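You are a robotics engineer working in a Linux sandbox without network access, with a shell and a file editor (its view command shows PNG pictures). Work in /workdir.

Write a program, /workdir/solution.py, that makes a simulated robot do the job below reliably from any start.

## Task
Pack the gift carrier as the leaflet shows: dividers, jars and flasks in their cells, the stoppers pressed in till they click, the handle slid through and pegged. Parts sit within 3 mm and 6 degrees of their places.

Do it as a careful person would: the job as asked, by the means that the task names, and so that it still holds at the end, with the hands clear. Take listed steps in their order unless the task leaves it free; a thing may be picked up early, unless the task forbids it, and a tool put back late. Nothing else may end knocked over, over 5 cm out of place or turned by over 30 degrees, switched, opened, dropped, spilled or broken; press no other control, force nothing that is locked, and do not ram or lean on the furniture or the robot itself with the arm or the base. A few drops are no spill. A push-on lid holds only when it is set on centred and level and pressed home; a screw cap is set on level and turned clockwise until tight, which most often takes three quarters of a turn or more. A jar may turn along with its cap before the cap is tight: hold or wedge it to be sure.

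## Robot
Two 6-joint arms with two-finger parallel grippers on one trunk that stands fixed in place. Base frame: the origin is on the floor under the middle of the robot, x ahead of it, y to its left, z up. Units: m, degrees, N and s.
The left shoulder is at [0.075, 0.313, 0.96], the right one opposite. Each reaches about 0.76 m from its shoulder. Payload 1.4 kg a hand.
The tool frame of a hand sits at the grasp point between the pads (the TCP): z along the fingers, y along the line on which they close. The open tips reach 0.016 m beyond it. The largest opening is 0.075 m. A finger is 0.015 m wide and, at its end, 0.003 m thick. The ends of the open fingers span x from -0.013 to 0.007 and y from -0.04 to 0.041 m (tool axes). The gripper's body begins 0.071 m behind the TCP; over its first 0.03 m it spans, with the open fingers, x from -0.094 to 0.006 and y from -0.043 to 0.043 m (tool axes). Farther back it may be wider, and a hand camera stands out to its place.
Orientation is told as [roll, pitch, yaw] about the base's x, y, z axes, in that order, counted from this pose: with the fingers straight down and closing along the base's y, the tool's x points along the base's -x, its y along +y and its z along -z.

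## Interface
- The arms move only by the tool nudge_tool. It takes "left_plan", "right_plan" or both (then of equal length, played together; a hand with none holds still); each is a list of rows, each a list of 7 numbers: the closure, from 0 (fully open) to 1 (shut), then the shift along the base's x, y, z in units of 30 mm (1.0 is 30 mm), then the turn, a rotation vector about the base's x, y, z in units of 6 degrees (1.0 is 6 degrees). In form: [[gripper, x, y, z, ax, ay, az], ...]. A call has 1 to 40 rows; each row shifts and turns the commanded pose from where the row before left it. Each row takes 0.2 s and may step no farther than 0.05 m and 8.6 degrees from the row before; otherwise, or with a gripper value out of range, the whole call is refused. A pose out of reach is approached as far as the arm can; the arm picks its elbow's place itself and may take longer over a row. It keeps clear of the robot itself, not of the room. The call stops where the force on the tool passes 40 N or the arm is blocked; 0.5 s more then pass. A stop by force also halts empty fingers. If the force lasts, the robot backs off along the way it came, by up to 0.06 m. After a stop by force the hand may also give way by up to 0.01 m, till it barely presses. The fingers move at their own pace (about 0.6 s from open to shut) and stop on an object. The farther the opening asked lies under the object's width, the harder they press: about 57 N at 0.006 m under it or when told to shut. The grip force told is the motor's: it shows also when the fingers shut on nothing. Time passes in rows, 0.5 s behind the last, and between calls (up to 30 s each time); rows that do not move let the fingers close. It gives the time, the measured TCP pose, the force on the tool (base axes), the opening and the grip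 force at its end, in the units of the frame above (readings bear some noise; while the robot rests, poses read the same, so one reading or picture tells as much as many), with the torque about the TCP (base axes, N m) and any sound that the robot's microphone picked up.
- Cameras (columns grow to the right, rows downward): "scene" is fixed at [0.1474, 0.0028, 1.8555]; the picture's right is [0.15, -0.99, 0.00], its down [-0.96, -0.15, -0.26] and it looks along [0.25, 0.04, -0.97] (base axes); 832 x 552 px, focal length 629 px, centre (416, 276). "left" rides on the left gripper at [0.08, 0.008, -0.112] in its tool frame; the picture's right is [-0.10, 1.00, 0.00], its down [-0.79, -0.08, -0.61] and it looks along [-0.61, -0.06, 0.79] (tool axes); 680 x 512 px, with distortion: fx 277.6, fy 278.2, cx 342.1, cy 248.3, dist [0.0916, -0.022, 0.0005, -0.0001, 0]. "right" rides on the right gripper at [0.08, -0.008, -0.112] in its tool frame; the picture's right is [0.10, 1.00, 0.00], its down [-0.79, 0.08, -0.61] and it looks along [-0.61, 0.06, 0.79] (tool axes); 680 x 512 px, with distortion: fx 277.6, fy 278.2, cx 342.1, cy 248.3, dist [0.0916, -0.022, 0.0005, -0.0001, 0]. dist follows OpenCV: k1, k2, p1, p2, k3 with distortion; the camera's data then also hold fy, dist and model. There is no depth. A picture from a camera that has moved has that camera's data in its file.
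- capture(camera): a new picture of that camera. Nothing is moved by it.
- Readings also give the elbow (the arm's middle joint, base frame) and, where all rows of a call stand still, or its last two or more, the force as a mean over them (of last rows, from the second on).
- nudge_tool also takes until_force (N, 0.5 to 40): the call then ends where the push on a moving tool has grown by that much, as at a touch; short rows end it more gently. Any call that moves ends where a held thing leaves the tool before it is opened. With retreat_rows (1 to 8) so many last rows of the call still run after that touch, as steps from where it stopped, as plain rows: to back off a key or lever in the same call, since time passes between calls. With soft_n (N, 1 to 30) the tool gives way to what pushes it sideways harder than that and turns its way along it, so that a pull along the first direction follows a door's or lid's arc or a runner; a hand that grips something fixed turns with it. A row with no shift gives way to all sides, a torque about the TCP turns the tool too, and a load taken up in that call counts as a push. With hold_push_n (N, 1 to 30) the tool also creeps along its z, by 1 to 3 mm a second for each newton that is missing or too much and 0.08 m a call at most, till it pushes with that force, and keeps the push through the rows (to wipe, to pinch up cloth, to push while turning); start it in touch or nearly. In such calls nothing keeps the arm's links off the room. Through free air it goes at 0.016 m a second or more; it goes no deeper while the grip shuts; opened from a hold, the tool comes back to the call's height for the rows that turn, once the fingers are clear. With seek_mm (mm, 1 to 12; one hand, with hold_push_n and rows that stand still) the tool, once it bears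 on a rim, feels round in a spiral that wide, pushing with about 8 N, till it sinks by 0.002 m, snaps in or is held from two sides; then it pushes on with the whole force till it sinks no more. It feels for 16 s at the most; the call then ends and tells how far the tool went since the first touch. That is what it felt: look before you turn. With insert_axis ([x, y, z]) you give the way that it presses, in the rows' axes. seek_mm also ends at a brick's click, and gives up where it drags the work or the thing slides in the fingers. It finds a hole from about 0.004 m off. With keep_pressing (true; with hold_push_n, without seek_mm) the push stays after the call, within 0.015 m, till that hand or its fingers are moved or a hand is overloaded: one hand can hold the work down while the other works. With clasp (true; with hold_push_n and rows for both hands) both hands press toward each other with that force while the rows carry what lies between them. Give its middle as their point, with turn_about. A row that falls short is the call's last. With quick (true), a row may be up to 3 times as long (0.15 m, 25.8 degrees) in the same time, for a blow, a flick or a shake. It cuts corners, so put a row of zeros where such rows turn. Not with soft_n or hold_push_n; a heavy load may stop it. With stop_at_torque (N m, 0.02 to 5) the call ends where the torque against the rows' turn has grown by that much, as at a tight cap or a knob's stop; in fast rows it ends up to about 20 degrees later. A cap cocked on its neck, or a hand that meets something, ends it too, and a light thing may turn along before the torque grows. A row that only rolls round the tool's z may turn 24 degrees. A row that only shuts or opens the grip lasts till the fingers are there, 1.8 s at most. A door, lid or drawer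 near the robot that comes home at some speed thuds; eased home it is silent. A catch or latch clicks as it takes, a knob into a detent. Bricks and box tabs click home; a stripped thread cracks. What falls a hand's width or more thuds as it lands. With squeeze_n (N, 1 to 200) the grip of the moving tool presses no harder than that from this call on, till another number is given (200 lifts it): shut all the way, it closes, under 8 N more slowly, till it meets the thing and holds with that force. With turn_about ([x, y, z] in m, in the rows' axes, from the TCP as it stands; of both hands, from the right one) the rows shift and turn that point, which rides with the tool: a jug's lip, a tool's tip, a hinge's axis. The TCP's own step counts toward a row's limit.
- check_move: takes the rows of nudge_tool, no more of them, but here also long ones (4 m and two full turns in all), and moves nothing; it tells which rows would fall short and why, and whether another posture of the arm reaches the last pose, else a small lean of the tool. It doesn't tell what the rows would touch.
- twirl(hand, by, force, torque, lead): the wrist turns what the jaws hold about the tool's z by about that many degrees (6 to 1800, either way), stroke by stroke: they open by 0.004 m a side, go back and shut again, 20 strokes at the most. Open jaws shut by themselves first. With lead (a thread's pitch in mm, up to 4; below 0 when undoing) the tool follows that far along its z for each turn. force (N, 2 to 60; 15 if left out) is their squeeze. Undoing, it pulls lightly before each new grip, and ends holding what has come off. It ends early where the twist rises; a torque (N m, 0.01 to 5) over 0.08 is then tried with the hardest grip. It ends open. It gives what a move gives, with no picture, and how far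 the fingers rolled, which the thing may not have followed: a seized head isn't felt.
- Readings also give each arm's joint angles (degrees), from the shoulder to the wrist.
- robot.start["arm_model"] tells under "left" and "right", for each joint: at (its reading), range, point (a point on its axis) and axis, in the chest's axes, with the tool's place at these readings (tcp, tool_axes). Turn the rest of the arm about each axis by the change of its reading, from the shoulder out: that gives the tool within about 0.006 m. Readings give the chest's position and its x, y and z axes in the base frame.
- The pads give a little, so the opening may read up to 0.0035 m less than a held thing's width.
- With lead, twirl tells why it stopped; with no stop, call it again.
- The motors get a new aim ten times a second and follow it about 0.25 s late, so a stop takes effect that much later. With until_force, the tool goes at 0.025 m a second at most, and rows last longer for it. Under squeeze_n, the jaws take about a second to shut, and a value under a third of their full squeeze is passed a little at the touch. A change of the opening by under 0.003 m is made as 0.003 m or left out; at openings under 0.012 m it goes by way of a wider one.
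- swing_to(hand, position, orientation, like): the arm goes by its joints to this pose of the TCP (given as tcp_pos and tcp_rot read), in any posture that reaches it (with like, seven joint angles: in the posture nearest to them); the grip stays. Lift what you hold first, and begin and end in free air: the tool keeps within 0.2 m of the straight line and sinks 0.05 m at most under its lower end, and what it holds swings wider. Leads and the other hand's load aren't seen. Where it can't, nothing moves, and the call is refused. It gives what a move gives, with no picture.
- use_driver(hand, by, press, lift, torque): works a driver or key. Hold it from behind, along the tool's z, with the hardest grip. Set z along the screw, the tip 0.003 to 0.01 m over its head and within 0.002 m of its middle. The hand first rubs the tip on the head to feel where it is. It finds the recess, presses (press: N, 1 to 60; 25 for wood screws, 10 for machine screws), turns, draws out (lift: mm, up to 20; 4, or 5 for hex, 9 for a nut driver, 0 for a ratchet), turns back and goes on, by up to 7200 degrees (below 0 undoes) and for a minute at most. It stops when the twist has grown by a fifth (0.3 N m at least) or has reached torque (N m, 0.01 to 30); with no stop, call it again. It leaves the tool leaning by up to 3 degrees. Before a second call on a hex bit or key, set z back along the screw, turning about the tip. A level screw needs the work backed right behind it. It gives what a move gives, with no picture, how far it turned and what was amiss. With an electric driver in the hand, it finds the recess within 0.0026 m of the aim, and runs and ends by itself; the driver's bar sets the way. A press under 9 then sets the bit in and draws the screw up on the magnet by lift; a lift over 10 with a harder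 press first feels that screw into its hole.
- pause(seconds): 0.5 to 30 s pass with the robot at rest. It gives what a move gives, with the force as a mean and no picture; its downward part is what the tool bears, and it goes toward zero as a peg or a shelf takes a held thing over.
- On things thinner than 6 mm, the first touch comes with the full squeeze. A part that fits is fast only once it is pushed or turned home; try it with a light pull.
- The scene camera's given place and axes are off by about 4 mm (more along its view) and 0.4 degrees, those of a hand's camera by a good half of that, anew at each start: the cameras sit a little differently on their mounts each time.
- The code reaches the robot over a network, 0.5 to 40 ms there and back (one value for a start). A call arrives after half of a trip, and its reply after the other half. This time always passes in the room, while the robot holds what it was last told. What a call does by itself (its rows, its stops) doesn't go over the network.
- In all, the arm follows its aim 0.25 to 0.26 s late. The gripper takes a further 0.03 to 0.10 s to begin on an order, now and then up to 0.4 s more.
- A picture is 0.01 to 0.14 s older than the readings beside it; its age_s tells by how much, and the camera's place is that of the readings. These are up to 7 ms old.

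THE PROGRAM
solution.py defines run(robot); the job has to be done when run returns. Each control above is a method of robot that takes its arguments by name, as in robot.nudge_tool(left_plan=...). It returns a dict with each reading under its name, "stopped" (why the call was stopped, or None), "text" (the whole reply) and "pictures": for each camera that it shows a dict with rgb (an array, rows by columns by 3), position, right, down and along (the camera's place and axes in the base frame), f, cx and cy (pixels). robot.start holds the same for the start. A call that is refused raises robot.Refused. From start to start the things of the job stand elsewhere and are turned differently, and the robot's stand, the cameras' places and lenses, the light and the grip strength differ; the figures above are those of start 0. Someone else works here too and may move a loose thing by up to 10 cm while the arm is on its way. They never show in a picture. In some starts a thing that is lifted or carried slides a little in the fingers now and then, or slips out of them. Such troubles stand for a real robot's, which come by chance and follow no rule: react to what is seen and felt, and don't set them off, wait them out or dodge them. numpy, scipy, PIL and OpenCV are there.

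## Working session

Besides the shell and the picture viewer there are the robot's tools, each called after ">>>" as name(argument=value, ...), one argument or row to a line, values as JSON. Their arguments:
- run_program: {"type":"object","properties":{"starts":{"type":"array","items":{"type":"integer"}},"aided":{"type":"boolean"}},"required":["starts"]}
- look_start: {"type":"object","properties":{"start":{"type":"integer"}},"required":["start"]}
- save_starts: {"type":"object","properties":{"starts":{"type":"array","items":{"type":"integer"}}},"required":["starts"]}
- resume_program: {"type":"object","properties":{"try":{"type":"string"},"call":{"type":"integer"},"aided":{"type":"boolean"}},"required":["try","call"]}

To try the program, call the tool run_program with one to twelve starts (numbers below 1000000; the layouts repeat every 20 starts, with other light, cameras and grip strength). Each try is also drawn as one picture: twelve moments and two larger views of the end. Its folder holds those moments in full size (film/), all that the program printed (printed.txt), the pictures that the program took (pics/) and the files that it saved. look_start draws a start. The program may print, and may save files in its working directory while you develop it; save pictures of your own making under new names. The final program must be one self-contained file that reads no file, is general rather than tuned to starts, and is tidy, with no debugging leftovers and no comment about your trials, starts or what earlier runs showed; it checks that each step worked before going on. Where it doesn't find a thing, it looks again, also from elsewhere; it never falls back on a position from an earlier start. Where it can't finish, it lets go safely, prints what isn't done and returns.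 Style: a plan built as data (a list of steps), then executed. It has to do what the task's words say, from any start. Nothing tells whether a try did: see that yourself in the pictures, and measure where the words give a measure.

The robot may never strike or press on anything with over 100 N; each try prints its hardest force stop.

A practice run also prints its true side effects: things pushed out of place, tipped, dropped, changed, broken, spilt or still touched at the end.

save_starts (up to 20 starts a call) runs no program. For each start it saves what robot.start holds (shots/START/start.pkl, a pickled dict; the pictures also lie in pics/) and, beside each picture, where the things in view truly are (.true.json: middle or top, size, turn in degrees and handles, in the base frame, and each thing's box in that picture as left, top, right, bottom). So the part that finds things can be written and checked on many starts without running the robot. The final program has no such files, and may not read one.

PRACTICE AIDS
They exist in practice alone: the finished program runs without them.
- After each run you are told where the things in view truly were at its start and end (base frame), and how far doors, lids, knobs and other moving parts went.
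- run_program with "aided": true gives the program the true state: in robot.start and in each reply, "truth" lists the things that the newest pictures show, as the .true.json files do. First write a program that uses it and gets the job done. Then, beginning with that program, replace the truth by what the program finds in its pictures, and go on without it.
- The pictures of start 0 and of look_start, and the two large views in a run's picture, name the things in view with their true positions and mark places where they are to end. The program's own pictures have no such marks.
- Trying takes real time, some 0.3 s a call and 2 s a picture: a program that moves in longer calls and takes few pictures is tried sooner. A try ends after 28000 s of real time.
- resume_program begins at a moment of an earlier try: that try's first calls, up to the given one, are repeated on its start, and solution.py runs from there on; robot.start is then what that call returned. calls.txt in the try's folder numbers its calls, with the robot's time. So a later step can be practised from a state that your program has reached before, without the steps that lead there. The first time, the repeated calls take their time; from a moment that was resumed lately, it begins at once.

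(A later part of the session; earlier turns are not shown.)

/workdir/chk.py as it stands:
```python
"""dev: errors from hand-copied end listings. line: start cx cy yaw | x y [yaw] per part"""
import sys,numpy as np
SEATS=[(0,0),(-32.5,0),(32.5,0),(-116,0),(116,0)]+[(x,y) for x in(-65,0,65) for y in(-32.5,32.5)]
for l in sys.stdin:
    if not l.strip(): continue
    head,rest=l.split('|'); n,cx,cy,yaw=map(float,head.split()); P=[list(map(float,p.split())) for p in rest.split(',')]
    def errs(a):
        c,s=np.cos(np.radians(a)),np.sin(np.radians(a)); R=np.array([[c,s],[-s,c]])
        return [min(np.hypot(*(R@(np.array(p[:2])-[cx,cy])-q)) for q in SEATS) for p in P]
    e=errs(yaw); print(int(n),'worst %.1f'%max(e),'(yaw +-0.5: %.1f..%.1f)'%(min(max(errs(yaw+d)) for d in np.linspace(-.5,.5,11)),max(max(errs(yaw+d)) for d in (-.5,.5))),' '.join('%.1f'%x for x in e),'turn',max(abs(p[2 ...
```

>>> run_program(
  starts=[209,211,212,213,217,220],
)

```text
start 209: the program ran to its end; ended at 1238 s after 923 calls; force stops 0; side effects: none; picture: runs/065_start209/film.png
truly, at the start (base frame, m): gift carrier middle [0.445, 0.043, 0.846], turned -89.0 degrees; long card divider middle [0.55, -0.25, 0.798], turned -90.0 degrees; carrier handle middle [0.4, -0.251, 0.787], turned -90.0 degrees; small ajvar jar middle [0.44, 0.241, 0.818], turned -80.0 degrees; brandy flask middle [0.475, 0.452, 0.827], turned 62.0 degrees; small plum butter jar middle [0.378, 0.533, 0.788], turned 5.0 degrees; brandy flask middle [0.518, 0.32, 0.827], turned -90.0 degrees; small apricot jar middle [0.418, 0.32, 0.818], turned -90.0 degrees; brandy flask middle [0.518, 0.232, 0.827], turned -90.0 degrees; short card divider middle [0.5, -0.25, 0.798], turned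 -90.0 degrees; handle peg middle [0.46, -0.363, 0.777], turned 20.0 degrees; short card divider middle [0.452, -0.251, 0.798], turned -90.0 degrees; handle peg middle [0.324, -0.38, 0.777], turned 123.0 degrees; flask stopper middle [0.291, 0.459, 0.773], turned 36.0 degrees; flask stopper middle [0.307, 0.295, 0.784], turned -28.0 degrees; flask stopper middle [0.357, 0.296, 0.784], turned 103.0 degrees
truly, at the end (base frame, m): gift carrier middle [0.365, 0.023, 0.846], turned -90.0 degrees; long card divider middle [0.366, 0.023, 0.794], turned -90.0 degrees; carrier handle middle [0.365, 0.024, 0.909], turned -90.0 degrees; small ajvar jar middle [0.334, 0.087, 0.814], turned -95.0 degrees; brandy flask middle [0.398, -0.042, 0.823], turned -92.0 degrees; small plum butter jar middle [0.334, 0.025, 0.814], turned -91.0 degrees; brandy flask middle [0.398, 0.088, 0.823], turned -92.0 degrees; small apricot jar middle [0.334, -0.041, 0.814], turned -90.0 degrees; brandy flask middle [0.396, 0.023, 0.823], turned -92.0 degrees; short card divider middle [0.365, -0.009, 0.794], turned 180.0 degrees; handle peg middle [0.364, -0.093, 0.914], turned 158.0 degrees; short card divider middle [0.365, 0.055, 0.794], turned 180.0 degrees; handle peg middle [0.366, 0.139, 0.914], turned -175.0 degrees; flask stopper middle [0.398, -0.042, 0.883], turned -102.0 degrees; flask stopper middle [0.396, 0.023, 0.883], turned -83.0 degrees; flask stopper middle [0.398, 0.088, 0.883], turned 73.0 degrees
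Trying again: the flask lies otherwise in the hand than planned
The carrier is packed.

start 211: the program ran to its end; ended at 1260 s after 942 calls; force stops 0; side effects: none; picture: runs/065_start211/film.png
truly, at the start (base frame, m): gift carrier middle [0.432, -0.081, 0.846], turned -100.0 degrees; long card divider middle [0.558, -0.368, 0.798], turned -92.0 degrees; carrier handle middle [0.408, -0.363, 0.787], turned -92.0 degrees; small ajvar jar middle [0.414, 0.127, 0.818], turned -93.0 degrees; brandy flask middle [0.523, 0.297, 0.827], turned -93.0 degrees; small plum butter jar middle [0.44, 0.344, 0.818], turned -27.0 degrees; brandy flask middle [0.511, 0.193, 0.827], turned 62.0 degrees; small apricot jar middle [0.419, 0.214, 0.818], turned -93.0 degrees; brandy flask middle [0.499, 0.091, 0.827], turned 52.0 degrees; short card divider middle [0.508, -0.367, 0.798], turned -92.0 degrees; handle peg middle [0.331, -0.452, 0.777], turned -55.0 degrees; short card divider middle [0.46, -0.365, 0.798], turned -92.0 degrees; handle peg middle [0.369, -0.49, 0.777], turned -15.0 degrees; flask stopper middle [0.306, 0.314, 0.783], turned -101.0 degrees; flask stopper middle [0.334, 0.219, 0.784], turned -93.0 degrees; flask stopper middle [0.329, 0.131, 0.784], turned -93.0 degrees
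truly, at the end (base frame, m): gift carrier middle [0.378, -0.06, 0.846], turned -91.0 degrees; long card divider middle [0.378, -0.06, 0.794], turned -91.0 degrees; carrier handle middle [0.378, -0.06, 0.909], turned -91.0 degrees; small ajvar jar middle [0.347, 0.006, 0.814], turned -91.0 degrees; brandy flask middle [0.412, 0.003, 0.823], turned -92.0 degrees; small plum butter jar middle [0.346, -0.06, 0.814], turned -90.0 degrees; brandy flask middle [0.41, -0.06, 0.823], turned -92.0 degrees; small apricot jar middle [0.345, -0.125, 0.814], turned -93.0 degrees; brandy flask middle [0.408, -0.124, 0.823], turned -93.0 degrees; short card divider middle [0.378, -0.092, 0.794], turned -1.0 degrees; handle peg middle [0.38, 0.056, 0.914], turned -155.0 degrees; short card divider middle [0.379, -0.028, 0.794], turned -1.0 degrees; handle peg middle [0.375, -0.175, 0.914], turned 177.0 degrees; flask stopper middle [0.408, -0.124, 0.883], turned 134.0 degrees; flask stopper middle [0.412, 0.003, 0.883], turned -69.0 degrees; flask stopper middle [0.41, -0.06, 0.883], turned -69.0 degrees
The carrier is packed.

start 212: the program ran to its end; ended at 1353 s after 970 calls; force stops 0; side effects: none; picture: runs/065_start212/film.png
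truly, at the start (base frame, m): gift carrier middle [0.432, 0.009, 0.846], turned -101.0 degrees; long card divider middle [0.543, -0.265, 0.798], turned -90.0 degrees; carrier handle middle [0.393, -0.265, 0.787], turned -90.0 degrees; small ajvar jar middle [0.401, 0.248, 0.818], turned -88.0 degrees; brandy flask middle [0.509, 0.43, 0.827], turned 147.0 degrees; small plum butter jar middle [0.409, 0.441, 0.818], turned -108.0 degrees; brandy flask middle [0.514, 0.328, 0.827], turned -86.0 degrees; small apricot jar middle [0.414, 0.322, 0.818], turned -86.0 degrees; brandy flask middle [0.501, 0.206, 0.827], turned -61.0 degrees; short card divider middle [0.493, -0.265, 0.798], turned -90.0 degrees; handle peg middle [0.35, -0.397, 0.777], turned -11.0 degrees; short card divider middle [0.445, -0.265, 0.798], turned -90.0 degrees; handle peg middle [0.309, -0.382, 0.777], turned -57.0 degrees; flask stopper middle [0.294, 0.121, 0.773], turned -115.0 degrees; flask stopper middle [0.329, 0.317, 0.784], turned -86.0 degrees; flask stopper middle [0.334, 0.229, 0.784], turned -86.0 degrees
truly, at the end (base frame, m): gift carrier middle [0.402, 0.006, 0.846], turned -90.0 degrees; long card divider middle [0.403, 0.006, 0.794], turned -90.0 degrees; carrier handle middle [0.402, 0.007, 0.909], turned -90.0 degrees; small ajvar jar middle [0.37, 0.071, 0.814], turned -91.0 degrees; brandy flask middle [0.435, 0.007, 0.823], turned -90.0 degrees; small plum butter jar middle [0.37, 0.006, 0.814], turned -91.0 degrees; brandy flask middle [0.436, 0.071, 0.823], turned -91.0 degrees; small apricot jar middle [0.371, -0.058, 0.814], turned -91.0 degrees; brandy flask middle [0.435, -0.06, 0.823], turned -89.0 degrees; short card divider middle [0.402, -0.026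, 0.794], turned 179.0 degrees; handle peg middle [0.403, 0.123, 0.914], turned 76.0 degrees; short card divider middle [0.403, 0.039, 0.794], turned 179.0 degrees; handle peg middle [0.401, -0.108, 0.914], turned 160.0 degrees; flask stopper middle [0.436, 0.071, 0.883], turned -141.0 degrees; flask stopper middle [0.435, -0.06, 0.883], turned 114.0 degrees; flask stopper middle [0.435, 0.007, 0.883], turned -54.0 degrees
Trying again: the flask lies otherwise in the hand than planned
Trying again: the stopper is not where it was
The carrier is packed.

start 213: the program ran to its end; ended at 1289 s after 928 calls; force stops 0; side effects: none; picture: runs/065_start213/film.png
truly, at the start (base frame, m): gift carrier middle [0.431, 0.123, 0.846], turned -85.0 degrees; long card divider middle [0.549, -0.153, 0.798], turned -85.0 degrees; carrier handle middle [0.399, -0.165, 0.787], turned -85.0 degrees; small ajvar jar middle [0.395, 0.312, 0.818], turned 99.0 degrees; brandy flask middle [0.517, 0.538, 0.827], turned -143.0 degrees; small plum butter jar middle [0.418, 0.508, 0.818], turned -90.0 degrees; brandy flask middle [0.518, 0.42, 0.827], turned -90.0 degrees; small apricot jar middle [0.418, 0.42, 0.818], turned -90.0 degrees; brandy flask middle [0.518, 0.332, 0.827], turned -90.0 degrees; short card divider middle [0.499, -0.157, 0.798], turned -85.0 degrees; handle peg middle [0.337, -0.135, 0.792], turned -85.0 degrees; short card divider middle [0.451, -0.161, 0.798], turned -85.0 degrees; handle peg middle [0.449, -0.281, 0.777], turned -86.0 degrees; flask stopper middle [0.274, 0.542, 0.771], turned -163.0 degrees; flask stopper middle [0.341, 0.552, 0.783], turned -156.0 degrees; flask stopper middle [0.308, 0.384, 0.784], turned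 50.0 degrees
truly, at the end (base frame, m): gift carrier middle [0.366, 0.16, 0.846], turned -89.0 degrees; long card divider middle [0.367, 0.16, 0.794], turned -89.0 degrees; carrier handle middle [0.366, 0.161, 0.909], turned -89.0 degrees; small ajvar jar middle [0.333, 0.224, 0.814], turned -88.0 degrees; brandy flask middle [0.4, 0.095, 0.823], turned -89.0 degrees; small plum butter jar middle [0.335, 0.158, 0.814], turned -89.0 degrees; brandy flask middle [0.399, 0.159, 0.823], turned -93.0 degrees; small apricot jar middle [0.336, 0.094, 0.814], turned -89.0 degrees; brandy flask middle [0.397, 0.225, 0.823], turned -90.0 degrees; short card divider middle [0.367, 0.128, 0.794], turned -179.0 degrees; handle peg middle [0.363, 0.277, 0.914], turned -41.0 degrees; short card divider middle [0.366, 0.192, 0.794], turned 1.0 degrees; handle peg middle [0.368, 0.045, 0.914], turned -176.0 degrees; flask stopper middle [0.397, 0.225, 0.883], turned -33.0 degrees; flask stopper middle [0.399, 0.159, 0.883], turned 139.0 degrees; flask stopper middle [0.4, 0.095, 0.883], turned 56.0 degrees
The carrier is packed.

start 217: the program ran to its end; ended at 1412 s after 1014 calls; force stops 0; side effects: none; picture: runs/065_start217/film.png
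truly, at the start (base frame, m): gift carrier middle [0.469, 0.138, 0.846], turned -95.0 degrees; long card divider middle [0.599, -0.143, 0.798], turned -87.0 degrees; carrier handle middle [0.45, -0.151, 0.787], turned -87.0 degrees; small ajvar jar middle [0.468, 0.332, 0.818], turned -90.0 degrees; brandy flask middle [0.598, 0.55, 0.827], turned 123.0 degrees; small plum butter jar middle [0.443, 0.625, 0.788], turned 4.0 degrees; brandy flask middle [0.564, 0.398, 0.827], turned 90.0 degrees; small apricot jar middle [0.468, 0.42, 0.818], turned -90.0 degrees; brandy flask middle [0.567, 0.314, 0.827], turned 12.0 degrees; short card divider middle [0.55, -0.146, 0.798], turned -87.0 degrees; handle peg middle [0.401, -0.279, 0.777], turned 21.0 degrees; short card divider middle [0.502, -0.148, 0.798], turned -87.0 degrees; handle peg middle [0.509, -0.251, 0.777], turned 148.0 degrees; flask stopper middle [0.34, 0.501, 0.773], turned -37.0 degrees; flask stopper middle [0.523, 0.482, 0.783], turned -166.0 degrees; flask stopper middle [0.338, 0.353, 0.774], turned 8.0 degrees
truly, at the end (base frame, m): gift carrier middle [0.409, 0.127, 0.846], turned -90.0 degrees; long card divider middle [0.41, 0.127, 0.794], turned -90.0 degrees; carrier handle middle [0.409, 0.128, 0.909], turned -90.0 degrees; small ajvar jar middle [0.377, 0.191, 0.814], turned -90.0 degrees; brandy flask middle [0.443, 0.192, 0.823], turned -90.0 degrees; small plum butter jar middle [0.377, 0.126, 0.814], turned -90.0 degrees; brandy flask middle [0.443, 0.061, 0.823], turned -89.0 degrees; small apricot jar middle [0.378, 0.062, 0.814], turned -90.0 degrees; brandy flask middle [0.443, 0.127, 0.823], turned -89.0 degrees; short card divider middle [0.41, 0.094, 0.794], turned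 -180.0 degrees; handle peg middle [0.409, 0.244, 0.914], turned 163.0 degrees; short card divider middle [0.409, 0.159, 0.794], turned 0.0 degrees; handle peg middle [0.409, 0.012, 0.914], turned 135.0 degrees; flask stopper middle [0.443, 0.127, 0.883], turned -91.0 degrees; flask stopper middle [0.443, 0.192, 0.883], turned 145.0 degrees; flask stopper middle [0.443, 0.061, 0.883], turned -105.0 degrees
Trying again: the way leads out of reach
Trying again: the flask lies otherwise in the hand than planned
The carrier is packed.

start 220: the program ran to its end; ended at 1476 s after 989 calls; force stops 1, the hardest at 40 N; side effects: none; picture: runs/065_start220/film.png
truly, at the start (base frame, m): gift carrier middle [0.505, 0.102, 0.846], turned -93.0 degrees; long card divider middle [0.604, -0.207, 0.798], turned -86.0 degrees; carrier handle middle [0.461, -0.183, 0.787], turned -93.0 degrees; small ajvar jar middle [0.466, 0.275, 0.818], turned -90.0 degrees; brandy flask middle [0.566, 0.451, 0.827], turned -90.0 degrees; small plum butter jar middle [0.485, 0.453, 0.818], turned 119.0 degrees; brandy flask middle [0.566, 0.363, 0.827], turned -90.0 degrees; small apricot jar middle [0.484, 0.356, 0.818], turned -145.0 degrees; brandy flask middle [0.566, 0.275, 0.827], turned -90.0 degrees; short card divider middle [0.554, -0.21, 0.798], turned -86.0 degrees; handle peg middle [0.367, -0.162, 0.777], turned -9.0 degrees; short card divider middle [0.506, -0.213, 0.798], turned -86.0 degrees; handle peg middle [0.397, -0.326, 0.777], turned 11.0 degrees; flask stopper middle [0.417, 0.427, 0.783], turned 91.0 degrees; flask stopper middle [0.408, 0.307, 0.784], turned 47.0 degrees; flask stopper middle [0.358, 0.252, 0.784], turned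 91.0 degrees
truly, at the end (base frame, m): gift carrier middle [0.413, 0.083, 0.846], turned -89.0 degrees; long card divider middle [0.413, 0.083, 0.794], turned -89.0 degrees; carrier handle middle [0.413, 0.082, 0.909], turned -89.0 degrees; small ajvar jar middle [0.38, 0.146, 0.814], turned -89.0 degrees; brandy flask middle [0.447, 0.083, 0.823], turned -90.0 degrees; small plum butter jar middle [0.381, 0.082, 0.814], turned -125.0 degrees; brandy flask middle [0.445, 0.148, 0.823], turned -90.0 degrees; small apricot jar middle [0.382, 0.019, 0.814], turned -91.0 degrees; brandy flask middle [0.448, 0.019, 0.823], turned -89.0 degrees; short card divider middle [0.414, 0.051, 0.794], turned -179.0 degrees; handle peg middle [0.415, -0.034, 0.914], turned -145.0 degrees; short card divider middle [0.413, 0.116, 0.794], turned -179.0 degrees; handle peg middle [0.411, 0.199, 0.914], turned -166.0 degrees; flask stopper middle [0.445, 0.148, 0.883], turned 20.0 degrees; flask stopper middle [0.447, 0.083, 0.883], turned 31.0 degrees; flask stopper middle [0.448, 0.019, 0.883], turned -9.0 degrees
Trying again: the left arm was stopped on its way: stopped in row 2 (left hand): the force on the tool passed its limit at 40 N (the readings are from after the stop); the commanded pose is now the measured one
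Trying again: the plum butter jar lies otherwise in the hand than planned
Trying again: the plum butter jar lies otherwise in the hand than planned
Trying again: the plum butter jar lies otherwise in the hand than planned
Trying again: the plum butter jar lies otherwise in the hand than planned
The carrier is packed.
```

```bash
cd /workdir && python chk.py <<EOF
209 365 23 -90| 366 23,334 87 -95,398 -42 -92,334 25 -91,398 88 -92,334 -41 -90,396 23 -92,365 -9,364 -93,365 55,366 139
211 378 -60 -91| 378 -60,347 6 -91,412 3 -92,346 -60 -90,410 -60 -92,345 -125 -93,408 -124 -93,378 -92,380 56,379 -28,375 -175
212 402 6 -90| 403 6,370 71 -91,435 7 -90,370 6 -91,436 71 -91,371 -58 -91,435 -60 -89,402 -26,403 123,403 39,401 -108
213 366 160 -89| 367 160,333 224 -88,400 95 -89,335 158 -89,399 159 -93,336 94 -89,397 225 -90,367 128,363 277,366 192,368 45
217 409 127 -90| 410 127,377 191 -90,443 192 -90,377 126 -90,443 61 -89,378 62 -90,443 127 -89,410 94,409 244,409 159,409 12
220 413 83 -89| 413 83,380 146 -89,447 83 -90,381 82 -125,445 148 -90,382 19 -91,448 19 -89,414 51,415 -34,413 116,411 199
EOF
cat runs/065_start220/printed.txt; ls runs/065_start220 runs/065_start220/pics | head -30; grep -n "stopped\|force" runs/065_start220/calls.txt | head -20
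```

```text
209 worst 2.5 (yaw +-0.5: 2.3..2.7) 1.0 1.8 0.5 2.5 0.5 1.8 1.5 0.5 1.0 0.5 1.0 turn 5.0
211 worst 2.1 (yaw +-0.5: 2.0..2.3) 0.0 0.6 1.5 0.8 0.8 0.9 2.1 0.8 0.0 0.7 1.4 turn 2.0
212 worst 2.2 (yaw +-0.5: 2.0..2.8) 1.0 0.5 1.1 0.5 1.5 1.8 1.1 0.5 1.4 1.1 2.2 turn 1.0
213 worst 2.1 (yaw +-0.5: 1.9..2.3) 1.0 0.8 0.7 2.1 1.6 1.4 0.7 0.7 1.4 0.8 1.0 turn 4.0
217 worst 1.8 (yaw +-0.5: 1.7..2.2) 1.0 1.1 1.5 1.1 1.8 1.5 1.5 1.1 1.0 0.5 1.0 turn 1.0
220 worst 1.6 (yaw +-0.5: 1.6..2.1) 0.0 1.6 1.6 0.7 0.8 1.6 1.4 0.7 1.0 0.8 0.0 turn 36.0
Trying again: the left arm was stopped on its way: stopped in row 2 (left hand): the force on the tool passed its limit at 40 N (the readings are from after the stop); the commanded pose is now the measured one
Trying again: the plum butter jar lies otherwise in the hand than planned
Trying again: the plum butter jar lies otherwise in the hand than planned
Trying again: the plum butter jar lies otherwise in the hand than planned
Trying again: the plum butter jar lies otherwise in the hand than planned
The carrier is packed.
runs/065_start220:
calls.txt
film
film.png
pics
printed.txt
solution.py

runs/065_start220/pics:
000_left.json
000_left.png
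000_right.json
000_right.png
000_scene.json
000_scene.png
005_left.json
005_left.png
007_left.json
007_left.png
009_left.json
009_left.png
013_left.json
013_left.png
016_left.json
016_left.png
018_left.json
018_left.png
020_left.json
020_left.png
023_left.json
```

```bash
cd /workdir && cat src/m_skill.py
```

```text
# ---------------------------------------------------------------- handling things

LEAD_IN = 24 * MM
WELL_LIT = 60 * MM  # From this height over its seat on, a vessel's label is out of the carrier's shadow.


def strides(start, end, longest):
    """Distances from start down to end, in strides that grow shorter towards the end."""
    marks, stride = [end], 4 * MM
    while marks[-1] + 1.3 * stride < start:
        marks.append(marks[-1] + stride)
        stride = min(stride + (len(marks) > 3) * 3 * MM, longest)
    return marks[::-1]


def pick(rig, arm, thing, grip, hold):
    """Looks at a thing from close by and takes hold of it; a card's edges are felt for on the ground and held lightly.

    A hand that takes a card askew swerves once it straddles the card's top, so that the card's foot stays where it is.
    """
    kind, width = thing.kind, thing.kind.widths[grip]
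    edgewise = kind.tint is CARD and width > 10 * MM
    on_thing = inverse(thing.T) @ hold.T @ kind.grips[grip]
    before, near = thing.T, backed(thing.T @ on_thing, BACK_OFF)
    views = look_aside(rig, arm, thing, near)
    arm.travel(arm.chain.solve(near), min(width + 2 * hold.play, OPEN))
    locate(rig, thing, views + [rig.look(arm.side)], lift=3 if rig.holder else 0.7)
    if norm(step_to(before @ on_thing, thing.T @ on_thing) / np.repeat([20 * MM, 15 * DEG], 3)) > 1:
        raise NoWay(f"the {kind.name} lies otherwise than it did")
    tool, swerve = thing.T @ on_thing, np.zeros(3)
    if kind.tint is CARD and angle_between(hold.T[:3, 2], before[:3, 2]) > 0.1 * DEG:
        tool = thing.T @ leaning(before[2, 1] - thing.T[2, 1]) @ on_thing
        swerve = (thing.T - tool @ inverse(kind.grips[grip]))[:3, 3]
    way = [backed(moved(tool, swerve * np.clip(1 - distance / 14, 0, 1)), distance * MM) for distance in (43, 33, 24, 16, 9, 4, 0, -3)]
    arm.refuge = arm.T
    arm.creep(way[:6])
    try:
        arm.creep(way[6:7 + edgewise])
    except Blocked:
        arm.relax()
    arm.squeeze = LIGHT_SQUEEZE if edgewise else FULL_SQUEEZE
    arm.open_to(0)
    if not arm.grasps(width):
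        arm.open_to(min(width + 2 * hold.play, OPEN))
        raise Lost(f"the fingers missed the {kind.name}")
    thing.T = way[6] @ inverse(kind.grips[grip])
    arm.held, arm.failures = thing, 0
    arm.grip = arm.seat = inverse(kind.grips[grip])
    thing.step = thing.host = None


def take(rig, thing, way_out, goal):
    """Takes hold of a thing for the first leg of its way to a goal; gives the arm and where that leg ends."""
    arm, grip, hold, stand = first_leg(rig, thing, way_out, goal)
    alike = norm(step_to(thing.kind.grips, thing.kind.grips[grip]) / np.repeat([20 * MM, 30 * DEG], 3))
    rig.park(rig.other(arm))
    try:
        pick(rig, arm, thing, grip, hold)
    except Trouble:
        thing.handicap[list(SIDES).index(arm.side)] += 2 * np.exp(-alike ** 2)
        raise
    return arm, stand


def let_go(arm, play):
    arm.held, arm.refuge, arm.squeeze = None, None, FULL_SQUEEZE
    arm.open_to(min(arm.opening + 2 * play + 1 * MM, OPEN))
    arm.line(backed(arm.goal, BACK_OFF), rest=2)


def best_hold(rig, arm, stand):
    for daring in (0, 3 * MM):
        hold = holds(rig, arm, arm.held, stand, inverse(arm.grip)[None], np.array([arm.opening]), daring)[0]
        if np.isfinite(hold.cost):
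            break
    return hold


def hover(rig, arm, stand):
    hold = best_hold(rig, arm, stand)
    if not np.isfinite(hold.cost):
        raise NoWay(f"the {arm.held.kind.name} cannot be set down as it lies in the hand")
    tool = stand.lift(hold.T, arm.side) @ hold.T @ inverse(arm.grip)
    if stand.has_on_its_way(arm.held):
        expect(arm.line(tool, rest=2), f"raising the {arm.held.kind.name}")
    else:
        arm.travel(arm.chain.solve(tool))
    arm.refuge = arm.T
    return hold


def put_down(rig, arm, stand):
    thing = arm.held
    hold = hover(rig, arm, stand)
    with contextlib.suppress(Lost):
        gauge(rig, arm, [rig.look(arm.side)])
    tool, middle = hold.T @ inverse(arm.grip), carry(arm.grip, thing.kind.middle[None])[0]
    try:
        arm.creep([moved(tool, height * MM * EZ) for height in (24, 15, 8, 3)], middle)
        arm.creep([moved(tool, -1 * MM * EZ)], middle, 1 * MM, 0)
    except Blocked:
        arm.relax()
        if (arm.T - tool)[2, 3] > 8 * MM * (1 + arm.failures):
            rig.table.bad_spots.append(thing.middle)
            raise
    let_go(arm, hold.play)
    rig.table.put(thing, hold.T)
    views = [rig.look(arm.side), *look_aside(rig, arm, thing, arm.T)]
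    locate(rig, thing, views)
    read_label(rig, thing, views)


def set_aside(rig, arm):
    """Puts the held thing down wherever that is easiest."""
    rig.park(rig.other(arm))
    stands = [(toll + best_hold(rig, arm, stand).cost, stand) for stand, toll in stopovers(rig, arm.held)]
    if not stands:
        raise NoWay(f"there is no room for the {arm.held.kind.name}")
    put_down(rig, arm, min(stands, key=lambda each: each[0])[1])


def fetch(rig, thing, way_out, goal):
    """Takes a thing in a grip in which it can be brought to its goal, putting it down on the way if need be."""
    for _ in range(4):
        arm, stand = take(rig, thing, way_out, goal)
        arm.refuge = moved(arm.goal, way_out)
        expect(arm.relax() or arm.line(arm.refuge), f"lifting the {thing.kind.name}")
        if stand is goal:
            return arm
        put_down(rig, arm, stand)
    raise NoWay(f"no good grip on the {thing.kind.name}")


def hand_over(rig, giver, goal):
    """Passes a card on to the other hand, for the one that holds it cannot bring it to its goal."""
    thing, taker = giver.held, rig.other(giver)
    q, grip, twin = meeting(rig, giver, goal)
    giver.travel(q)
    pick(rig, taker, thing, grip, Hold(thing.T @ twin, 9 * MM, 0))
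    let_go(giver, 9 * MM)
    rig.park(giver)
    return taker


def watch(rig, arm, focus, ahead):
    """Has the other hand's camera look at some points, from beyond the poses `ahead` of the busy arm."""
    watcher = rig.other(arm)
    busy = sum((arm.solids(q) for q in arm.chain.solve(ahead) if np.isfinite(q).all()), arm.solids(arm.q))
    busy = sum((arm.held.kind.shape.solids.at(tool @ arm.grip) for tool in ahead[:-1]), busy)
    screens = rig.table.screens(arm.held) + arm.solids(arm.chain.solve(ahead[0]))
    watcher.travel(vantage(rig, watcher, focus, ahead[0][:3, 1], rig.surroundings() + busy, screens), OPEN)


class Insertion:
    """Brings a held thing from the far end of a stand's way to its seat; distances are counted back from there."""

    def __init__(self, rig, arm, step, stand):
        self.rig, self.arm, self.step, self.thing = rig, arm, step, arm.held
        self.hold, self.swing, self.grip = hover(rig, arm, stand), stand.swing, arm.grip
        kind, R = step.kind, stand.T[:3, :3].T @ self.hold.T[:3, :3]
        self.twin, self.out = pose(R, kind.middle - R @ kind.middle), rig.table.carrier.T[:3, :3] @ unit(step.way)
        self.short, self.at = (self.hold.T @ inverse(self.twin) - stand.T)[:3, 3] @ self.out, norm(stand.way)
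        self.bias = np.zeros(3)
        depth = kind.skin @ self.hold.T[:3, :3].T @ self.out
        self.front, self.tip = kind.skin[depth < depth.min() + 25 * MM], kind.skin[depth < depth.min() + 1 * MM].mean(axis=0)

    def place(self, distance):
        return moved(self.step.place(self.rig.table) @ self.twin, self.out * distance + self.bias - self.thing.drift)

    def tool(self, distance):
        return self.place(distance) @ inverse(self.arm.grip)

    @property
    def point(self):
        """The thing's tip in the tool's frame."""
        return carry(self.arm.grip, self.tip[None])[0]

    def offset(self):
        """How far the thing's tip is from its seat along the way, and how far it is off the way."""
        miss = (carry(self.thing.T, self.tip[None]) - carry(self.place(0), self.tip[None]))[0]
        return miss @ self.out, norm(np.cross(miss, self.out))

    def advance(self, end, give=0.0):
        """Steers by the thing's tip; a bar is steered by where it passes the first window, and turned about that."""
        for distance in strides(self.at, end, 14 * MM):
            inside = self.step.narrows[0] - distance
            if self.thing.shape is HANDLE and inside > 0:
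                self.arm.creep([self.tool(distance)], self.point + inside * self.out @ self.tool(0)[:3, :3], 0.5 * MM, 0.5)
            else:
                self.arm.creep([self.tool(distance)], self.point, give, 0 if give else 0.3)
        self.at = end

    def watch(self):
        ahead = np.array([self.tool(self.at), self.tool((self.at + self.short) / 2), self.tool(self.short),
                          backed(self.tool(self.short), BACK_OFF)])
        with contextlib.suppress(NoWay):
            watch(self.rig, self.arm, carry(self.place(self.at - 10 * MM), self.front), ahead)

    def look(self, shift=0.7):
        """Views from both hands, in which the carrier and the host are measured. A bar is also seen from above."""
        rig, arm = self.rig, self.arm
        views = [rig.look(name) for name in [arm.side, rig.other(arm).side] + ["scene"] * (self.thing.shape is HANDLE)]
        anchor(rig, views)
        if self.step.on:
            locate(rig, self.step.host(rig.table), views, shift, 0.3, 0.2)
        return views

    def check(self):
        arm, views = self.arm, self.look()
        gauge(self.rig, arm, views)
        if self.at > WELL_LIT:
            arm.seat, arm.grip = np.array([arm.seat, arm.grip]) @ read_label(self.rig, self.thing, views)
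        if norm(step_to(self.grip, arm.grip)[3:]) > 9 * DEG:
            raise NoWay(f"the {self.step.kind.name} lies otherwise in the hand than planned")

    def swing_in(self):
        hinge = pose(p=self.place(self.at)[:3, 3])
        turns = [hinge @ pose(turn(EZ * angle * DEG * SIDES[self.arm.side])) @ inverse(hinge) for angle in (23, 16, 11, 7, 3, 0)]
        self.arm.creep([each @ self.tool(self.at) for each in turns], self.point)
        self.check()

    def pass_through(self, narrow):
        """Stops just before a narrow place, and goes on if the tip is in line with it.

        Else it draws back and tries anew, in the end also a little to each side.
        """
        bar, across = self.thing.shape is HANDLE, self.rig.table.carrier.T[:3, 1]
        for a, b in ((0, 0), (0, 0), (1, 0), (-1, 0), (0, 1), (0, -1)):
            self.bias = 2 * MM * (a * np.cross(self.out, across) + b * across)
            try:
                self.advance(max(narrow + 3 * MM, -0.7 * MM))
                if bar:
                    self.check()
                if self.offset()[1] < self.step.within:
                    self.advance(max(narrow - 7 * MM, self.short - 1 * MM), 1 * MM)
                    if self.offset()[0] < max(narrow - 3 * MM, self.short + 5 * MM):
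                        return
                    self.arm.relax()
            except Blocked:
                self.arm.relax()
            self.at = narrow + LEAD_IN
            expect(self.arm.line(self.tool(self.at), rest=2), f"drawing back the {self.step.kind.name}")
            if not bar:
                self.check()
        raise Blocked(f"the {self.step.kind.name} does not go in")

    def lower(self):
        """Sets the thing down; a vessel is raised and set down anew till it lands in the middle of its cell."""
        for left in range(6, 0, -1):
            along, aside = self.offset()
            if abs(along - self.short) > 1.3 * MM:
                self.advance(self.short - 0.7 * MM, 1 * MM)
            elif self.thing.kind.filled and aside > 0.9 * MM and left > 1:
                self.arm.line(self.tool(9 * MM), rest=0)
                self.arm.creep([self.tool(height * MM) for height in (5.5, 2.5, -0.5)], self.point)

    def slot(self):
        """Pushes a card home. If it wedges itself, it is let go for a moment to straighten, for it would lift the carrier."""
        arm = self.arm
        for _ in range(3):
            with contextlib.suppress(Blocked):
                return self.lower()
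            arm.relax()
            arm.open_to(8 * MM)
            arm.open_to(0)
            if not arm.grasps(3 * MM):
                return None
            self.check()
            self.at = max(self.offset()[0], self.short)
        raise Blocked(f"the {self.step.kind.name} does not go home")

    def draw_along(self):
        """Lowers a peg, which takes the handle along to its middle, for that slides at the lightest touch."""
        table, axis = self.rig.table, self.rig.table.carrier.T[:3, 0]
        handle = self.step.host(table)
        table.put(handle, moved(handle.T, -axis * (axis @ (handle.middle - table.carrier.middle))))
        self.advance(self.short - 0.7 * MM, 0.2 * MM)

    def lodge(self):
        self.advance(1.5 * MM, 1 * MM)

    def release(self):
        self.rig.surveyed = False
        let_go(self.arm, self.hold.play)
        self.rig.table.put(self.thing, self.place(0))

    def press(self):
        """Pushes with the shut fingertips on the thing's top, so that what it sits in can rock but is not dragged."""
        rig, arm, tool = self.rig, self.arm, self.tool(0)
        edge = np.array([0.5 - np.clip(60 * tool[2, 0], -5.5, 5.5), 0, 15.5]) * MM
        point = carry(arm.grip @ inverse(arm.seat), edge[None])[0]
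        home = moved(tool, (carry(self.place(0), 2 * self.thing.kind.middle[None]) - carry(tool, point[None]))[0])
        arm.refuge = arm.T
        arm.open_to(0)
        arm.line(moved(home, 27 * MM * self.out))
        with contextlib.suppress(Blocked):
            arm.creep([moved(home, height * MM * self.out) for height in (20, 14, 9, 5)], point)
        arm.press(moved(home, 1 * MM * self.out), point, -self.out)
        self.thing.clicked = rig.snapped
        arm.line(moved(home, 20 * MM * self.out), arm.refuge, rest=2)

    def inspect(self):
        """Looks where the thing has ended up. Till then any trouble calls for a survey, lest the thing be lost track of."""
        rig, thing = self.rig, self.thing
        if thing.clicked:
            self.step.claim(rig.table, thing)
        views = self.look(1.5)
        if not thing.clicked:
            locate(rig, thing, views, 1.5, 3, 1)
            read_label(rig, thing, views)
            self.step.claim(rig.table, thing)
        rig.surveyed = True

    def centre(self):
        self.advance(0.5 * MM, 1 * MM)
        self.arm.send([], rest=3)
        self.check()
        for _ in range(6):
            if abs(self.offset()[0]) > 0.7 * MM:
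                self.arm.lead = self.arm.lead - np.r_[0.7 * self.offset()[0] * self.out, 0, 0, 0]
                self.arm.line(self.tool(0), rest=2)

    def perform(self):
        rig, step = self.rig, self.step
        rig.snapped = False
        self.watch()
        self.check()
        if self.swing:
            self.swing_in()
        for narrow in [narrow for narrow in step.narrows if narrow + LEAD_IN < self.at + 1 * MM]:
            if self.at > narrow + LEAD_IN + 1 * MM:
                self.advance(narrow + LEAD_IN, 1 * MM)
                if step.kind.shape is HANDLE:
                    self.watch()
                self.check()
            self.pass_through(narrow)
            self.bias = np.zeros(3)
        for action in step.ending:
            action(self)
        self.inspect()
        rig.park(rig.other(self.arm))
```

```bash
cd /workdir && cat src/n_job.py; head -5 runs/065_start220/calls.txt
```

```text
# ---------------------------------------------------------------- the steps of the job

class Survey:
    """Looks over the table, and finds anew whatever is not where it was."""

    name, attempts = "finding the parts", 14

    def done(self, rig):
        return rig.surveyed and rig.table.carrier

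    def ready(self, rig):
        return True

    def perform(self, rig):
        views = rig.tour()
        if rig.table is None:
            rig.calibrate(views)
        else:
            rig.table.follow_boards(views)
        table = rig.table
        kinds = [KINDS["carrier"]] if rig.holder else KINDS.values()
        for thing in [thing for thing in table.things if thing.kind in kinds and not thing.step]:
            if not still_there(rig, thing, views):
                table.lose(thing)
        for kind in kinds:
            steps = [step for step in PACKING if step.kind is kind and step.host(table) and not step.part(table)]
            table.search(kind, views, [step.place(table) for step in steps if table.lost], 4 + 8 * min(rig.tried[self], 3))
            if kind.shape is CARRIER:
                table.chart()
            for step, thing in itertools.product(steps, table.of(kind)):
                if norm(thing.T[:3, 3] - step.place(table)[:3, 3]) < 12 * MM:
                    step.claim(table, thing)
        for thing in [thing for thing in table.things if thing.kind in kinds and not thing.step]:
            read_label(rig, thing, views, trust=0)
        rig.surveyed = rig.tried[self] > 2 or all(len(table.of(kind)) == CONTENTS.get(kind.name, 1) for kind in kinds)


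class DrawNear:
    """Slides the carrier to where both arms reach it well."""

    name, attempts = "drawing the carrier near", 3

    def done(self, rig):
        table = rig.table
        return table and table.carrier and norm(step_to(table.carrier.T, table.berth) / np.repeat([20 * MM, 6 * DEG], 3)) < 1

    def ready(self, rig):
        return rig.table and rig.table.carrier and not rig.holder

    def perform(self, rig):
        table, carrier = rig.table, rig.table.carrier
        carrier.T = carrier.twin_near(pose(turn(-90 * DEG * EZ)))
        berth = berth_for_carrier(rig, carrier)
        if berth is not None:
            arm, _ = take(rig, carrier, 1 * MM * EZ, Stand(berth, 1 * MM * EZ))
            try:
                expect(arm.line(berth @ inverse(carrier.twin_near(berth)) @ arm.goal, pace=8 * MM, rest=2), "sliding the carrier")
            finally:
                let_go(arm, 5 * MM)
                carrier.T = carrier.twin_near(berth)
                table.put(carrier, pose(turn(EZ * heading(carrier.T[:3, 0])), np.r_[carrier.T[:2, 3], TABLE]))
            locate(rig, carrier, [rig.look(arm.side), rig.look("scene")], 3, 0.1, 0.02)
        table.berth = carrier.T


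class Secure:
    """Moves a peg away from the brink of its board, for it can roll off the table as other things are taken from there."""

    name, attempts = "moving the pegs from the brink", 3

    def at_brink(self, table):
        pegs = [peg for peg in table.of(KINDS["peg"]) if not peg.step and not peg.shunned]
        return next((peg for peg in pegs if table.perils(peg.kind, peg.T).all(axis=1).any()), None)

    def done(self, rig):
        return rig.table and not self.at_brink(rig.table)

    def ready(self, rig):
        return rig.table and not rig.holder and not BAR.part(rig.table)

    def perform(self, rig):
        peg, rise = self.at_brink(rig.table), 40 * MM * EZ
        set_aside(rig, fetch(rig, peg, rise, Stand(moved(peg.T, rise), 1 * MM * EZ)))


class Review:
    """Measures the packed vessels once more, for they can be nudged while their neighbours go in.

    Whatever is amiss by then gets another chance, before the handle bars the way.
    """

    name, attempts = "checking the vessels", 4

    def done(self, rig):
        return rig.reviewed

    def ready(self, rig):
        return rig.table and rig.table.carrier and not rig.holder

    def perform(self, rig):
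        table, views = rig.table, []
        vessels = [thing for thing in table.things if thing.step and thing.kind.filled]
        tops = carry(table.carrier.T, np.array([(x, y, 110) for x in (-65, 0, 65) for y in (-32, 32)]) * MM)
        for side, arm in rig.arms.items():
            arm.travel(vantage(rig, arm, tops, unit([-0.5, 0.6 * SIDES[side], 1]), rig.obstacles(arm), table.screens(*vessels)), OPEN)
            views.append(rig.look(side))
            rig.park(arm)
        anchor(rig, views)
        for thing in vessels:
            locate(rig, thing, views, 1.5, 0.4, 0.3)
            read_label(rig, thing, views)
        rig.reviewed = True
        for step in PACKING:
            rig.tried[step] = min(rig.tried[step], step.attempts - 2)


SET_DOWN = Insertion.lower, Insertion.release
SLOT = Insertion.slot, Insertion.release
PRESS_HOME = Insertion.lodge, Insertion.release, Insertion.press
CENTRE = Insertion.centre, Insertion.release
PIN = Insertion.draw_along, Insertion.lower, Insertion.release


class Pack:
    """Packs one part. Its `seat` and its `way` out are given in the carrier's frame, in millimetres.

    Before the `narrows`, which lie at these distances from the seat, it has to be `within` so much of its line.
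    It sits `on` the part of an earlier step, or else in the carrier itself. `ending` is what brings it home.
    It is put in anew if it is then seen more than `near` from its seat, or later on a little more;
    a vessel that misses once more is aimed against its drift.
    """

    attempts = 9

    def __init__(self, name, seat, way, narrows, ending=SET_DOWN, within=1.5, near=1.6, yaw=0, on=None, short=(), swing=0):
        self.name, self.kind = f"the {name} at {seat[0]:g} mm from the carrier's middle", KINDS[name]
        self.seat, self.way = pose(turn(EZ * yaw * DEG), np.array(seat) * MM), np.array(way) * MM
        self.narrows, self.within, self.near = [each * MM for each in narrows], within * MM, near * MM
        self.ending, self.on, self.short, self.swing = ending, on, short, swing

    def part(self, table):
        return next((thing for thing in table.things if thing.step is self), None)

    def host(self, table):
        return self.on.part(table) if self.on else table.carrier

    def place(self, table):
        """Where the part has to end."""
        if not self.on:
            return table.carrier.T @ self.seat
        return self.host(table).twin_near(self.on.place(table)) @ inverse(self.on.seat) @ self.seat

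    def claim(self, table, thing):
        """Notes that a thing is in. A stopper that has clicked is one with its flask."""
        thing.step, thing.host = self, self.host(table)
        if thing.clicked:
            thing.T, thing.host.shape = self.place(table), STOPPERED_FLASK

    def miss(self, table):
        """How far the part is from its seat. It cannot lie below that, and the handle can only be off along its way."""
        miss = self.part(table).middle - carry(self.place(table), self.kind.middle[None])[0]
        miss[2] -= np.clip(miss[2], -3 * MM, 0)
        return abs(miss @ table.carrier.T[:3, 0]) if self.ending is CENTRE and norm(miss) < 5 * MM else norm(miss)

    def askew(self, table):
        return norm(step_to(self.part(table).twin_near(self.place(table)), self.place(table))[3:])

    def done(self, rig):
        thing = rig.table and self.part(rig.table)
        if not thing or self.ending is PRESS_HOME or not self.host(rig.table):
            return thing and thing.clicked
        near = self.near + max(0.3, 0.2 * thing.refits) * MM
        return thing.settled and self.miss(rig.table) < near and self.askew(rig.table) < 5 * DEG

    def ready(self, rig):
        thing = rig.table and self.part(rig.table)
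        return rig.table and self.host(rig.table) and not (thing and thing.refits > (5 if self.kind.filled else 3))

    def perform(self, rig):
        table, arm, R = rig.table, rig.holder, rig.table.carrier.T[:3, :3]
        thing, stand = self.part(table), Stand(self.place(table), R @ self.way, short=self.short, swing=self.swing)
        if arm and (thing or arm.held.kind is not self.kind):
            set_aside(rig, arm)
        elif arm and self.kind.tint is not CARD and (arm.failures % 4 == 3 or not np.isfinite(best_hold(rig, arm, stand).cost)):
            with contextlib.suppress(NoWay):
                set_aside(rig, arm)
        if thing:
            thing.refits += 1
            if not self.kind.filled or self.askew(table) < 12 * DEG:
                back = 0.5 * MM if self.ending is CENTRE else self.narrows[-1] + LEAD_IN
                stand = Stand(self.place(table), R @ unit(self.way) * back, short=self.short)
            arm = fetch(rig, thing, stand.way, stand)
        else:
            arm = rig.holder or fetch(rig, self.next_part(table), 40 * MM * EZ, stand)
        if self.kind.tint is CARD and not np.isfinite(best_hold(rig, arm, stand).cost):
            arm = hand_over(rig, arm, stand)
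        thing = arm.held
        rig.reviewed &= not self.kind.filled
        Insertion(rig, arm, self, stand).perform()
        thing.settled = self.miss(table) < self.near + 0.15 * MM * thing.refits
        if thing.refits and self.kind.filled and not thing.settled:
            thing.drift = np.clip(thing.drift + 0.5 * (thing.T - self.place(table))[:3, 3] * [1, 1, 0], -1.5 * MM, 1.5 * MM)

    def next_part(self, table):
        loose = [thing for thing in table.of(self.kind) if not thing.step]
        if not loose:
            raise Lost(f"no {self.kind.name} is in sight")
        return min(loose, key=lambda thing: thing.T[0, 3] + 0.1 * (thing.T[2, 2] < 0.9) + 0.1 * thing.handicap.max() + 0.3 * thing.shunned)


FLASKS = [Pack("flask", (x, 32.5, 5.5), (0, 0, 80), [56, -4]) for x in (65, 0, -65)]
BAR = Pack("handle", (0, 0, 141), (262, 0, 0), [238, 38], CENTRE, within=2.0, near=1.4)
PLAN = [
    Survey(),
    DrawNear(),
    Secure(),
    Pack("long divider", (0, 0, 5.5), (0, 0, 68), [44], SLOT, near=2.4, short=(15, 28), swing=32),
    *[Pack("short divider", (x, 0, 5.5), (0, 0, 80), [56, 44], SLOT, within=1.2, near=2.4, yaw=90, short=(12,)) for x in (-32.5, 32.5)],
    *FLASKS,
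    *[Pack("stopper", (x, 32.5, 109.4), (0, 0, 35), [11], PRESS_HOME, within=1.0, on=flask) for x, flask in zip((65, 0, -65), FLASKS)],
    *[Pack(name, (x, -32.5, 5.5), (0, 0, 80), [56, -4]) for name, x in (("ajvar jar", -65), ("plum butter jar", 0), ("apricot jar", 65))],
    Review(),
    BAR,
    *[Pack("peg", (x, 0, 135), (0, 0, 48), [24], PIN, within=1.0, near=2.0, on=BAR, short=(7, 13)) for x in (-116, 116)]]
PACKING = [step for step in PLAN if isinstance(step, Pack)]


# ---------------------------------------------------------------- working through the plan

SETBACKS = Trouble, ValueError, LookupError  # The last two are raised by sums on pictures that show too little.


def recover(rig, trouble):
    """Gets both hands clear after something has gone wrong."""
    print(f"Trying again: {trouble}")
    new_dead_end = isinstance(trouble, NoWay) and str(trouble) != rig.last_trouble
    held_back = isinstance(trouble, Blocked) and bool(rig.holder)
    rig.surveyed &= new_dead_end or held_back
    rig.last_trouble = str(trouble)
    for arm in sorted(rig.arms.values(), key=lambda arm: bool(arm.held or arm.refuge is not None)):
        with contextlib.suppress(*SETBACKS, rig.robot.Refused):
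            if arm.held:
                arm.failures += 1
                arm.open_to(0)
                if "left the tool" in str(trouble) or arm.opening < 1 * MM:
                    rig.table.lose(arm.held)
                    arm.held, rig.surveyed = None, False
            if arm.refuge is not None:
                arm.relax()
                arm.line(arm.refuge)
            if arm.held and arm.held.kind is BAR.kind and norm((arm.held.T - BAR.place(rig.table))[:2, 3]) < 12 * MM:
                let_go(arm, 7 * MM)
                rig.surveyed = False
            if not arm.held:
                rig.park(arm)


def next_step(rig):
    return next((step for step in PLAN if rig.tried[step] < step.attempts and not step.done(rig) and step.ready(rig)), None)


def attempt(rig, step):
    rig.tried[step] += 1
    try:
        step.perform(rig)
    except (*SETBACKS, rig.robot.Refused) as trouble:
        recover(rig, trouble)


def withdraw(rig):
    """Sets down what is still held and takes the hands clear."""
    for arm in sorted(rig.arms.values(), key=lambda arm: not arm.held):
        for _ in range(3):
            try:
                if arm.held:
                    set_aside(rig, arm)
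                rig.park(arm)
            except (*SETBACKS, rig.robot.Refused) as trouble:
                recover(rig, trouble)


def run(robot):
    rig = Rig(robot)
    while step := next_step(rig):
        attempt(rig, step)
    withdraw(rig)
    undone = [step.name for step in PACKING if not step.done(rig)]
    print("Not done: " + "; ".join(undone) if undone else "The carrier is packed.")
1 1.2 s nudge_tool
2 2.3 s nudge_tool
3 7.5 s nudge_tool
4 7.5 s capture
5 10.1 s nudge_tool
```

```bash
cd /workdir && cat src/l_sight.py
```

```text
# ---------------------------------------------------------------- keeping track of things

def best_fit(rig, thing, views, ways, wider, starts=()):
    """The match of a thing within `ways` of its known pose, or within `wider` ones or near other `starts` if that is clearly better."""
    shape, screens = thing.shape, rig.table.screens(thing)
    near = fit(shape, thing.T, views, ways, screens, (8, 4, 2))
    far = max([fit(shape, thing.T, views, wider, screens, (24, 12, 6, 3, 2), 1500)]
              + [fit(shape, T, views, wider / 3, screens, (8, 4, 2)) for T in starts],
              key=lambda match: match.score * (match.count > 0.6 * near.count))
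    match = far if far.score > near.score + 0.05 else near
    if match.score < thing.kind.sure - 0.17:
        raise Lost(f"the {thing.kind.name} is not where it was")
    return match


def locate(rig, thing, views, shift=1.5, lift=0.7, tilt=None):
    """Updates the pose of a thing at rest, and gives the score. A loose card may lean, and a lying stopper may have tipped."""
    kind, T, starts = thing.kind, thing.T, ()
    spin = 50 / (kind.radius / MM)
    ways = leeway(kind, T, shift, lift, spin / 2 if tilt is None else tilt, spin)
    if kind.tint is CARD and tilt is None:
        ways = np.c_[ways, np.r_[0, 0, 0, 3 * DEG * T[:3, 0]]]
    if kind.shape is STOPPER and abs(T[2, 2]) < 0.8:
        place = np.r_[thing.middle[:2], rig.table.ground[cell_of(thing.middle)]]
        starts = [moved(kind.put_at(rest, place, heading(T[:3, 2])), step * MM * unit(T[:3, 2] * [1, 1, 0]))
                  for rest in kind.rests if abs(rest[2, 2]) < 0.8 for step in range(-15, 16, 5)]
    match = best_fit(rig, thing, views, ways, 3 * ways, starts)
    rig.table.put(thing, match.T)
    return match.score


def read_label(rig, thing, views, trust=0.1):
    """Updates a vessel's turn about its axis, and gives the change.

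    Its label is where the views show paper, which is bluer than the contents, or else where they show nothing.
    A change costs `trust` for each radian, up to a limit. What lies below the dividers' top shows too little to be told.
    """
    table = rig.table
    if not thing.kind.filled:
        return np.eye(4)
    others = table.solids(thing) + table.fittings + (CELLS.at(table.carrier.T) if table.carrier else Solids())
    angles = np.arange(-180, 180, 0.5) * DEG
    normals = turn(angles[:, None] * EZ) @ -EY
    spots = LABEL_RADIUS * normals + (thing.kind.label + LABEL_HEIGHT * np.linspace(0.1, 0.9, 10))[:, None, None] * EZ
    points, total, count = carry(thing.T, spots.reshape(-1, 3)).reshape(spots.shape), np.zeros(len(angles)), 0.5
    for view in views:
        sight = carry(inverse(thing.T), view.T[None, :3, 3]) - spots
        seen = (dot(unit(sight * [1, 1, 0]), normals) > 0.55) & in_sight(view, points, others)
        weight = seen * np.maximum(1.4 * dot(unit(sight), normals) - 0.4, 0) * (view.focal[0] * MM / norm(sight)) ** 2
        total += np.mean(weight * np.minimum(sample(view.rgb, view.project(points))[..., 2] / 50 - 1, 1), axis=0)
        count += weight.mean(axis=0)
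    nearness = np.cos(angles[:, None] - angles)
    merit = ((nearness > np.cos(LABEL_ARC / 2)) + 0.02 * nearness) @ (total / count) * (angles[1] - angles[0])
    change = pose(turn(angles[np.argmax(merit - trust * np.minimum(np.abs(angles), 40 * DEG))] * EZ))
    table.put(thing, thing.T @ change)
    return change


def still_there(rig, thing, views):
    """Whether the views show a loose thing near its known pose, which is updated."""
    kind, screens = thing.kind, rig.table.screens(thing)
    views = best_views(kind, thing.T, views, screens, 8)
    try:
        score = locate(rig, thing, views)
    except Lost:
        return False
    return kind.shape is CARRIER or score > kind.sure - 0.04 and has_tint(kind, thing.T, views, screens)


def look_aside(rig, arm, thing, tool):
    """The views, one or none, that can be had of a thing from beside a pose of the tool."""
    with contextlib.suppress(NoWay):
        arm.travel(side_view(rig, arm, thing, tool), 0.0)
        return [rig.look(arm.side)]
    return []


def anchor(rig, views):
    """Updates the carrier's pose, and makes each view agree with it."""
    carrier = rig.table.carrier
    locate(rig, carrier, views, lift=0.1, tilt=0.02)
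    for view in views:
        ways = freedom(1.2, 0.3)
        ways[:3] += np.cross(view.T[:3, 3] - carrier.T[:3, 3], ways[3:].T).T
        match = fit(CARRIER, carrier.T, [view], ways, rig.table.screens(carrier), (5, 3, 2))
        view.T = carrier.T @ inverse(match.T) @ view.T


def gauge(rig, arm, views):
    """Updates how the held thing lies in the hand, from the hand's own view and any others. It may have slid or swung."""
    thing, tool = arm.held, views[0].T @ inverse(arm.chain.mount)
    rig.table.put(thing, tool @ arm.seat)
    ways = freedom((1.5, 0.7, 1.5), (0.25 if thing.kind.tint is CARD else 1, 2, 1), tool[:3, :3])
    if thing.kind.round:
        ways[3:] -= np.outer(thing.T[:3, 2], thing.T[:3, 2] @ ways[3:])
    pads = tool @ pose(p=8 * MM * EZ)
    ways[:3] += np.cross(pads[:3, 3] - thing.T[:3, 3], ways[3:].T).T
    usual = ways * ([1, 1, 1, 0.25, 0.15, 0.25] if thing.kind.filled else 1)
    down = unit(np.cross(tool[:3, 1], np.cross(tool[:3, 1], EZ)))
    starts = [moved(thing.T, slid * MM * down) for slid in (-8, -4, 0, 4, 8, 12)]
    starts += [pads @ pose(turn(angle * DEG * EY)) @ inverse(pads) @ thing.T for angle in (-32, -24, -16, -8, 8, 16, 24, 32)]
    rig.table.put(thing, best_fit(rig, thing, views, usual, 3 * ways, starts).T)
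    arm.seat, arm.grip = inverse(tool) @ thing.T, inverse(arm.T) @ thing.T
```

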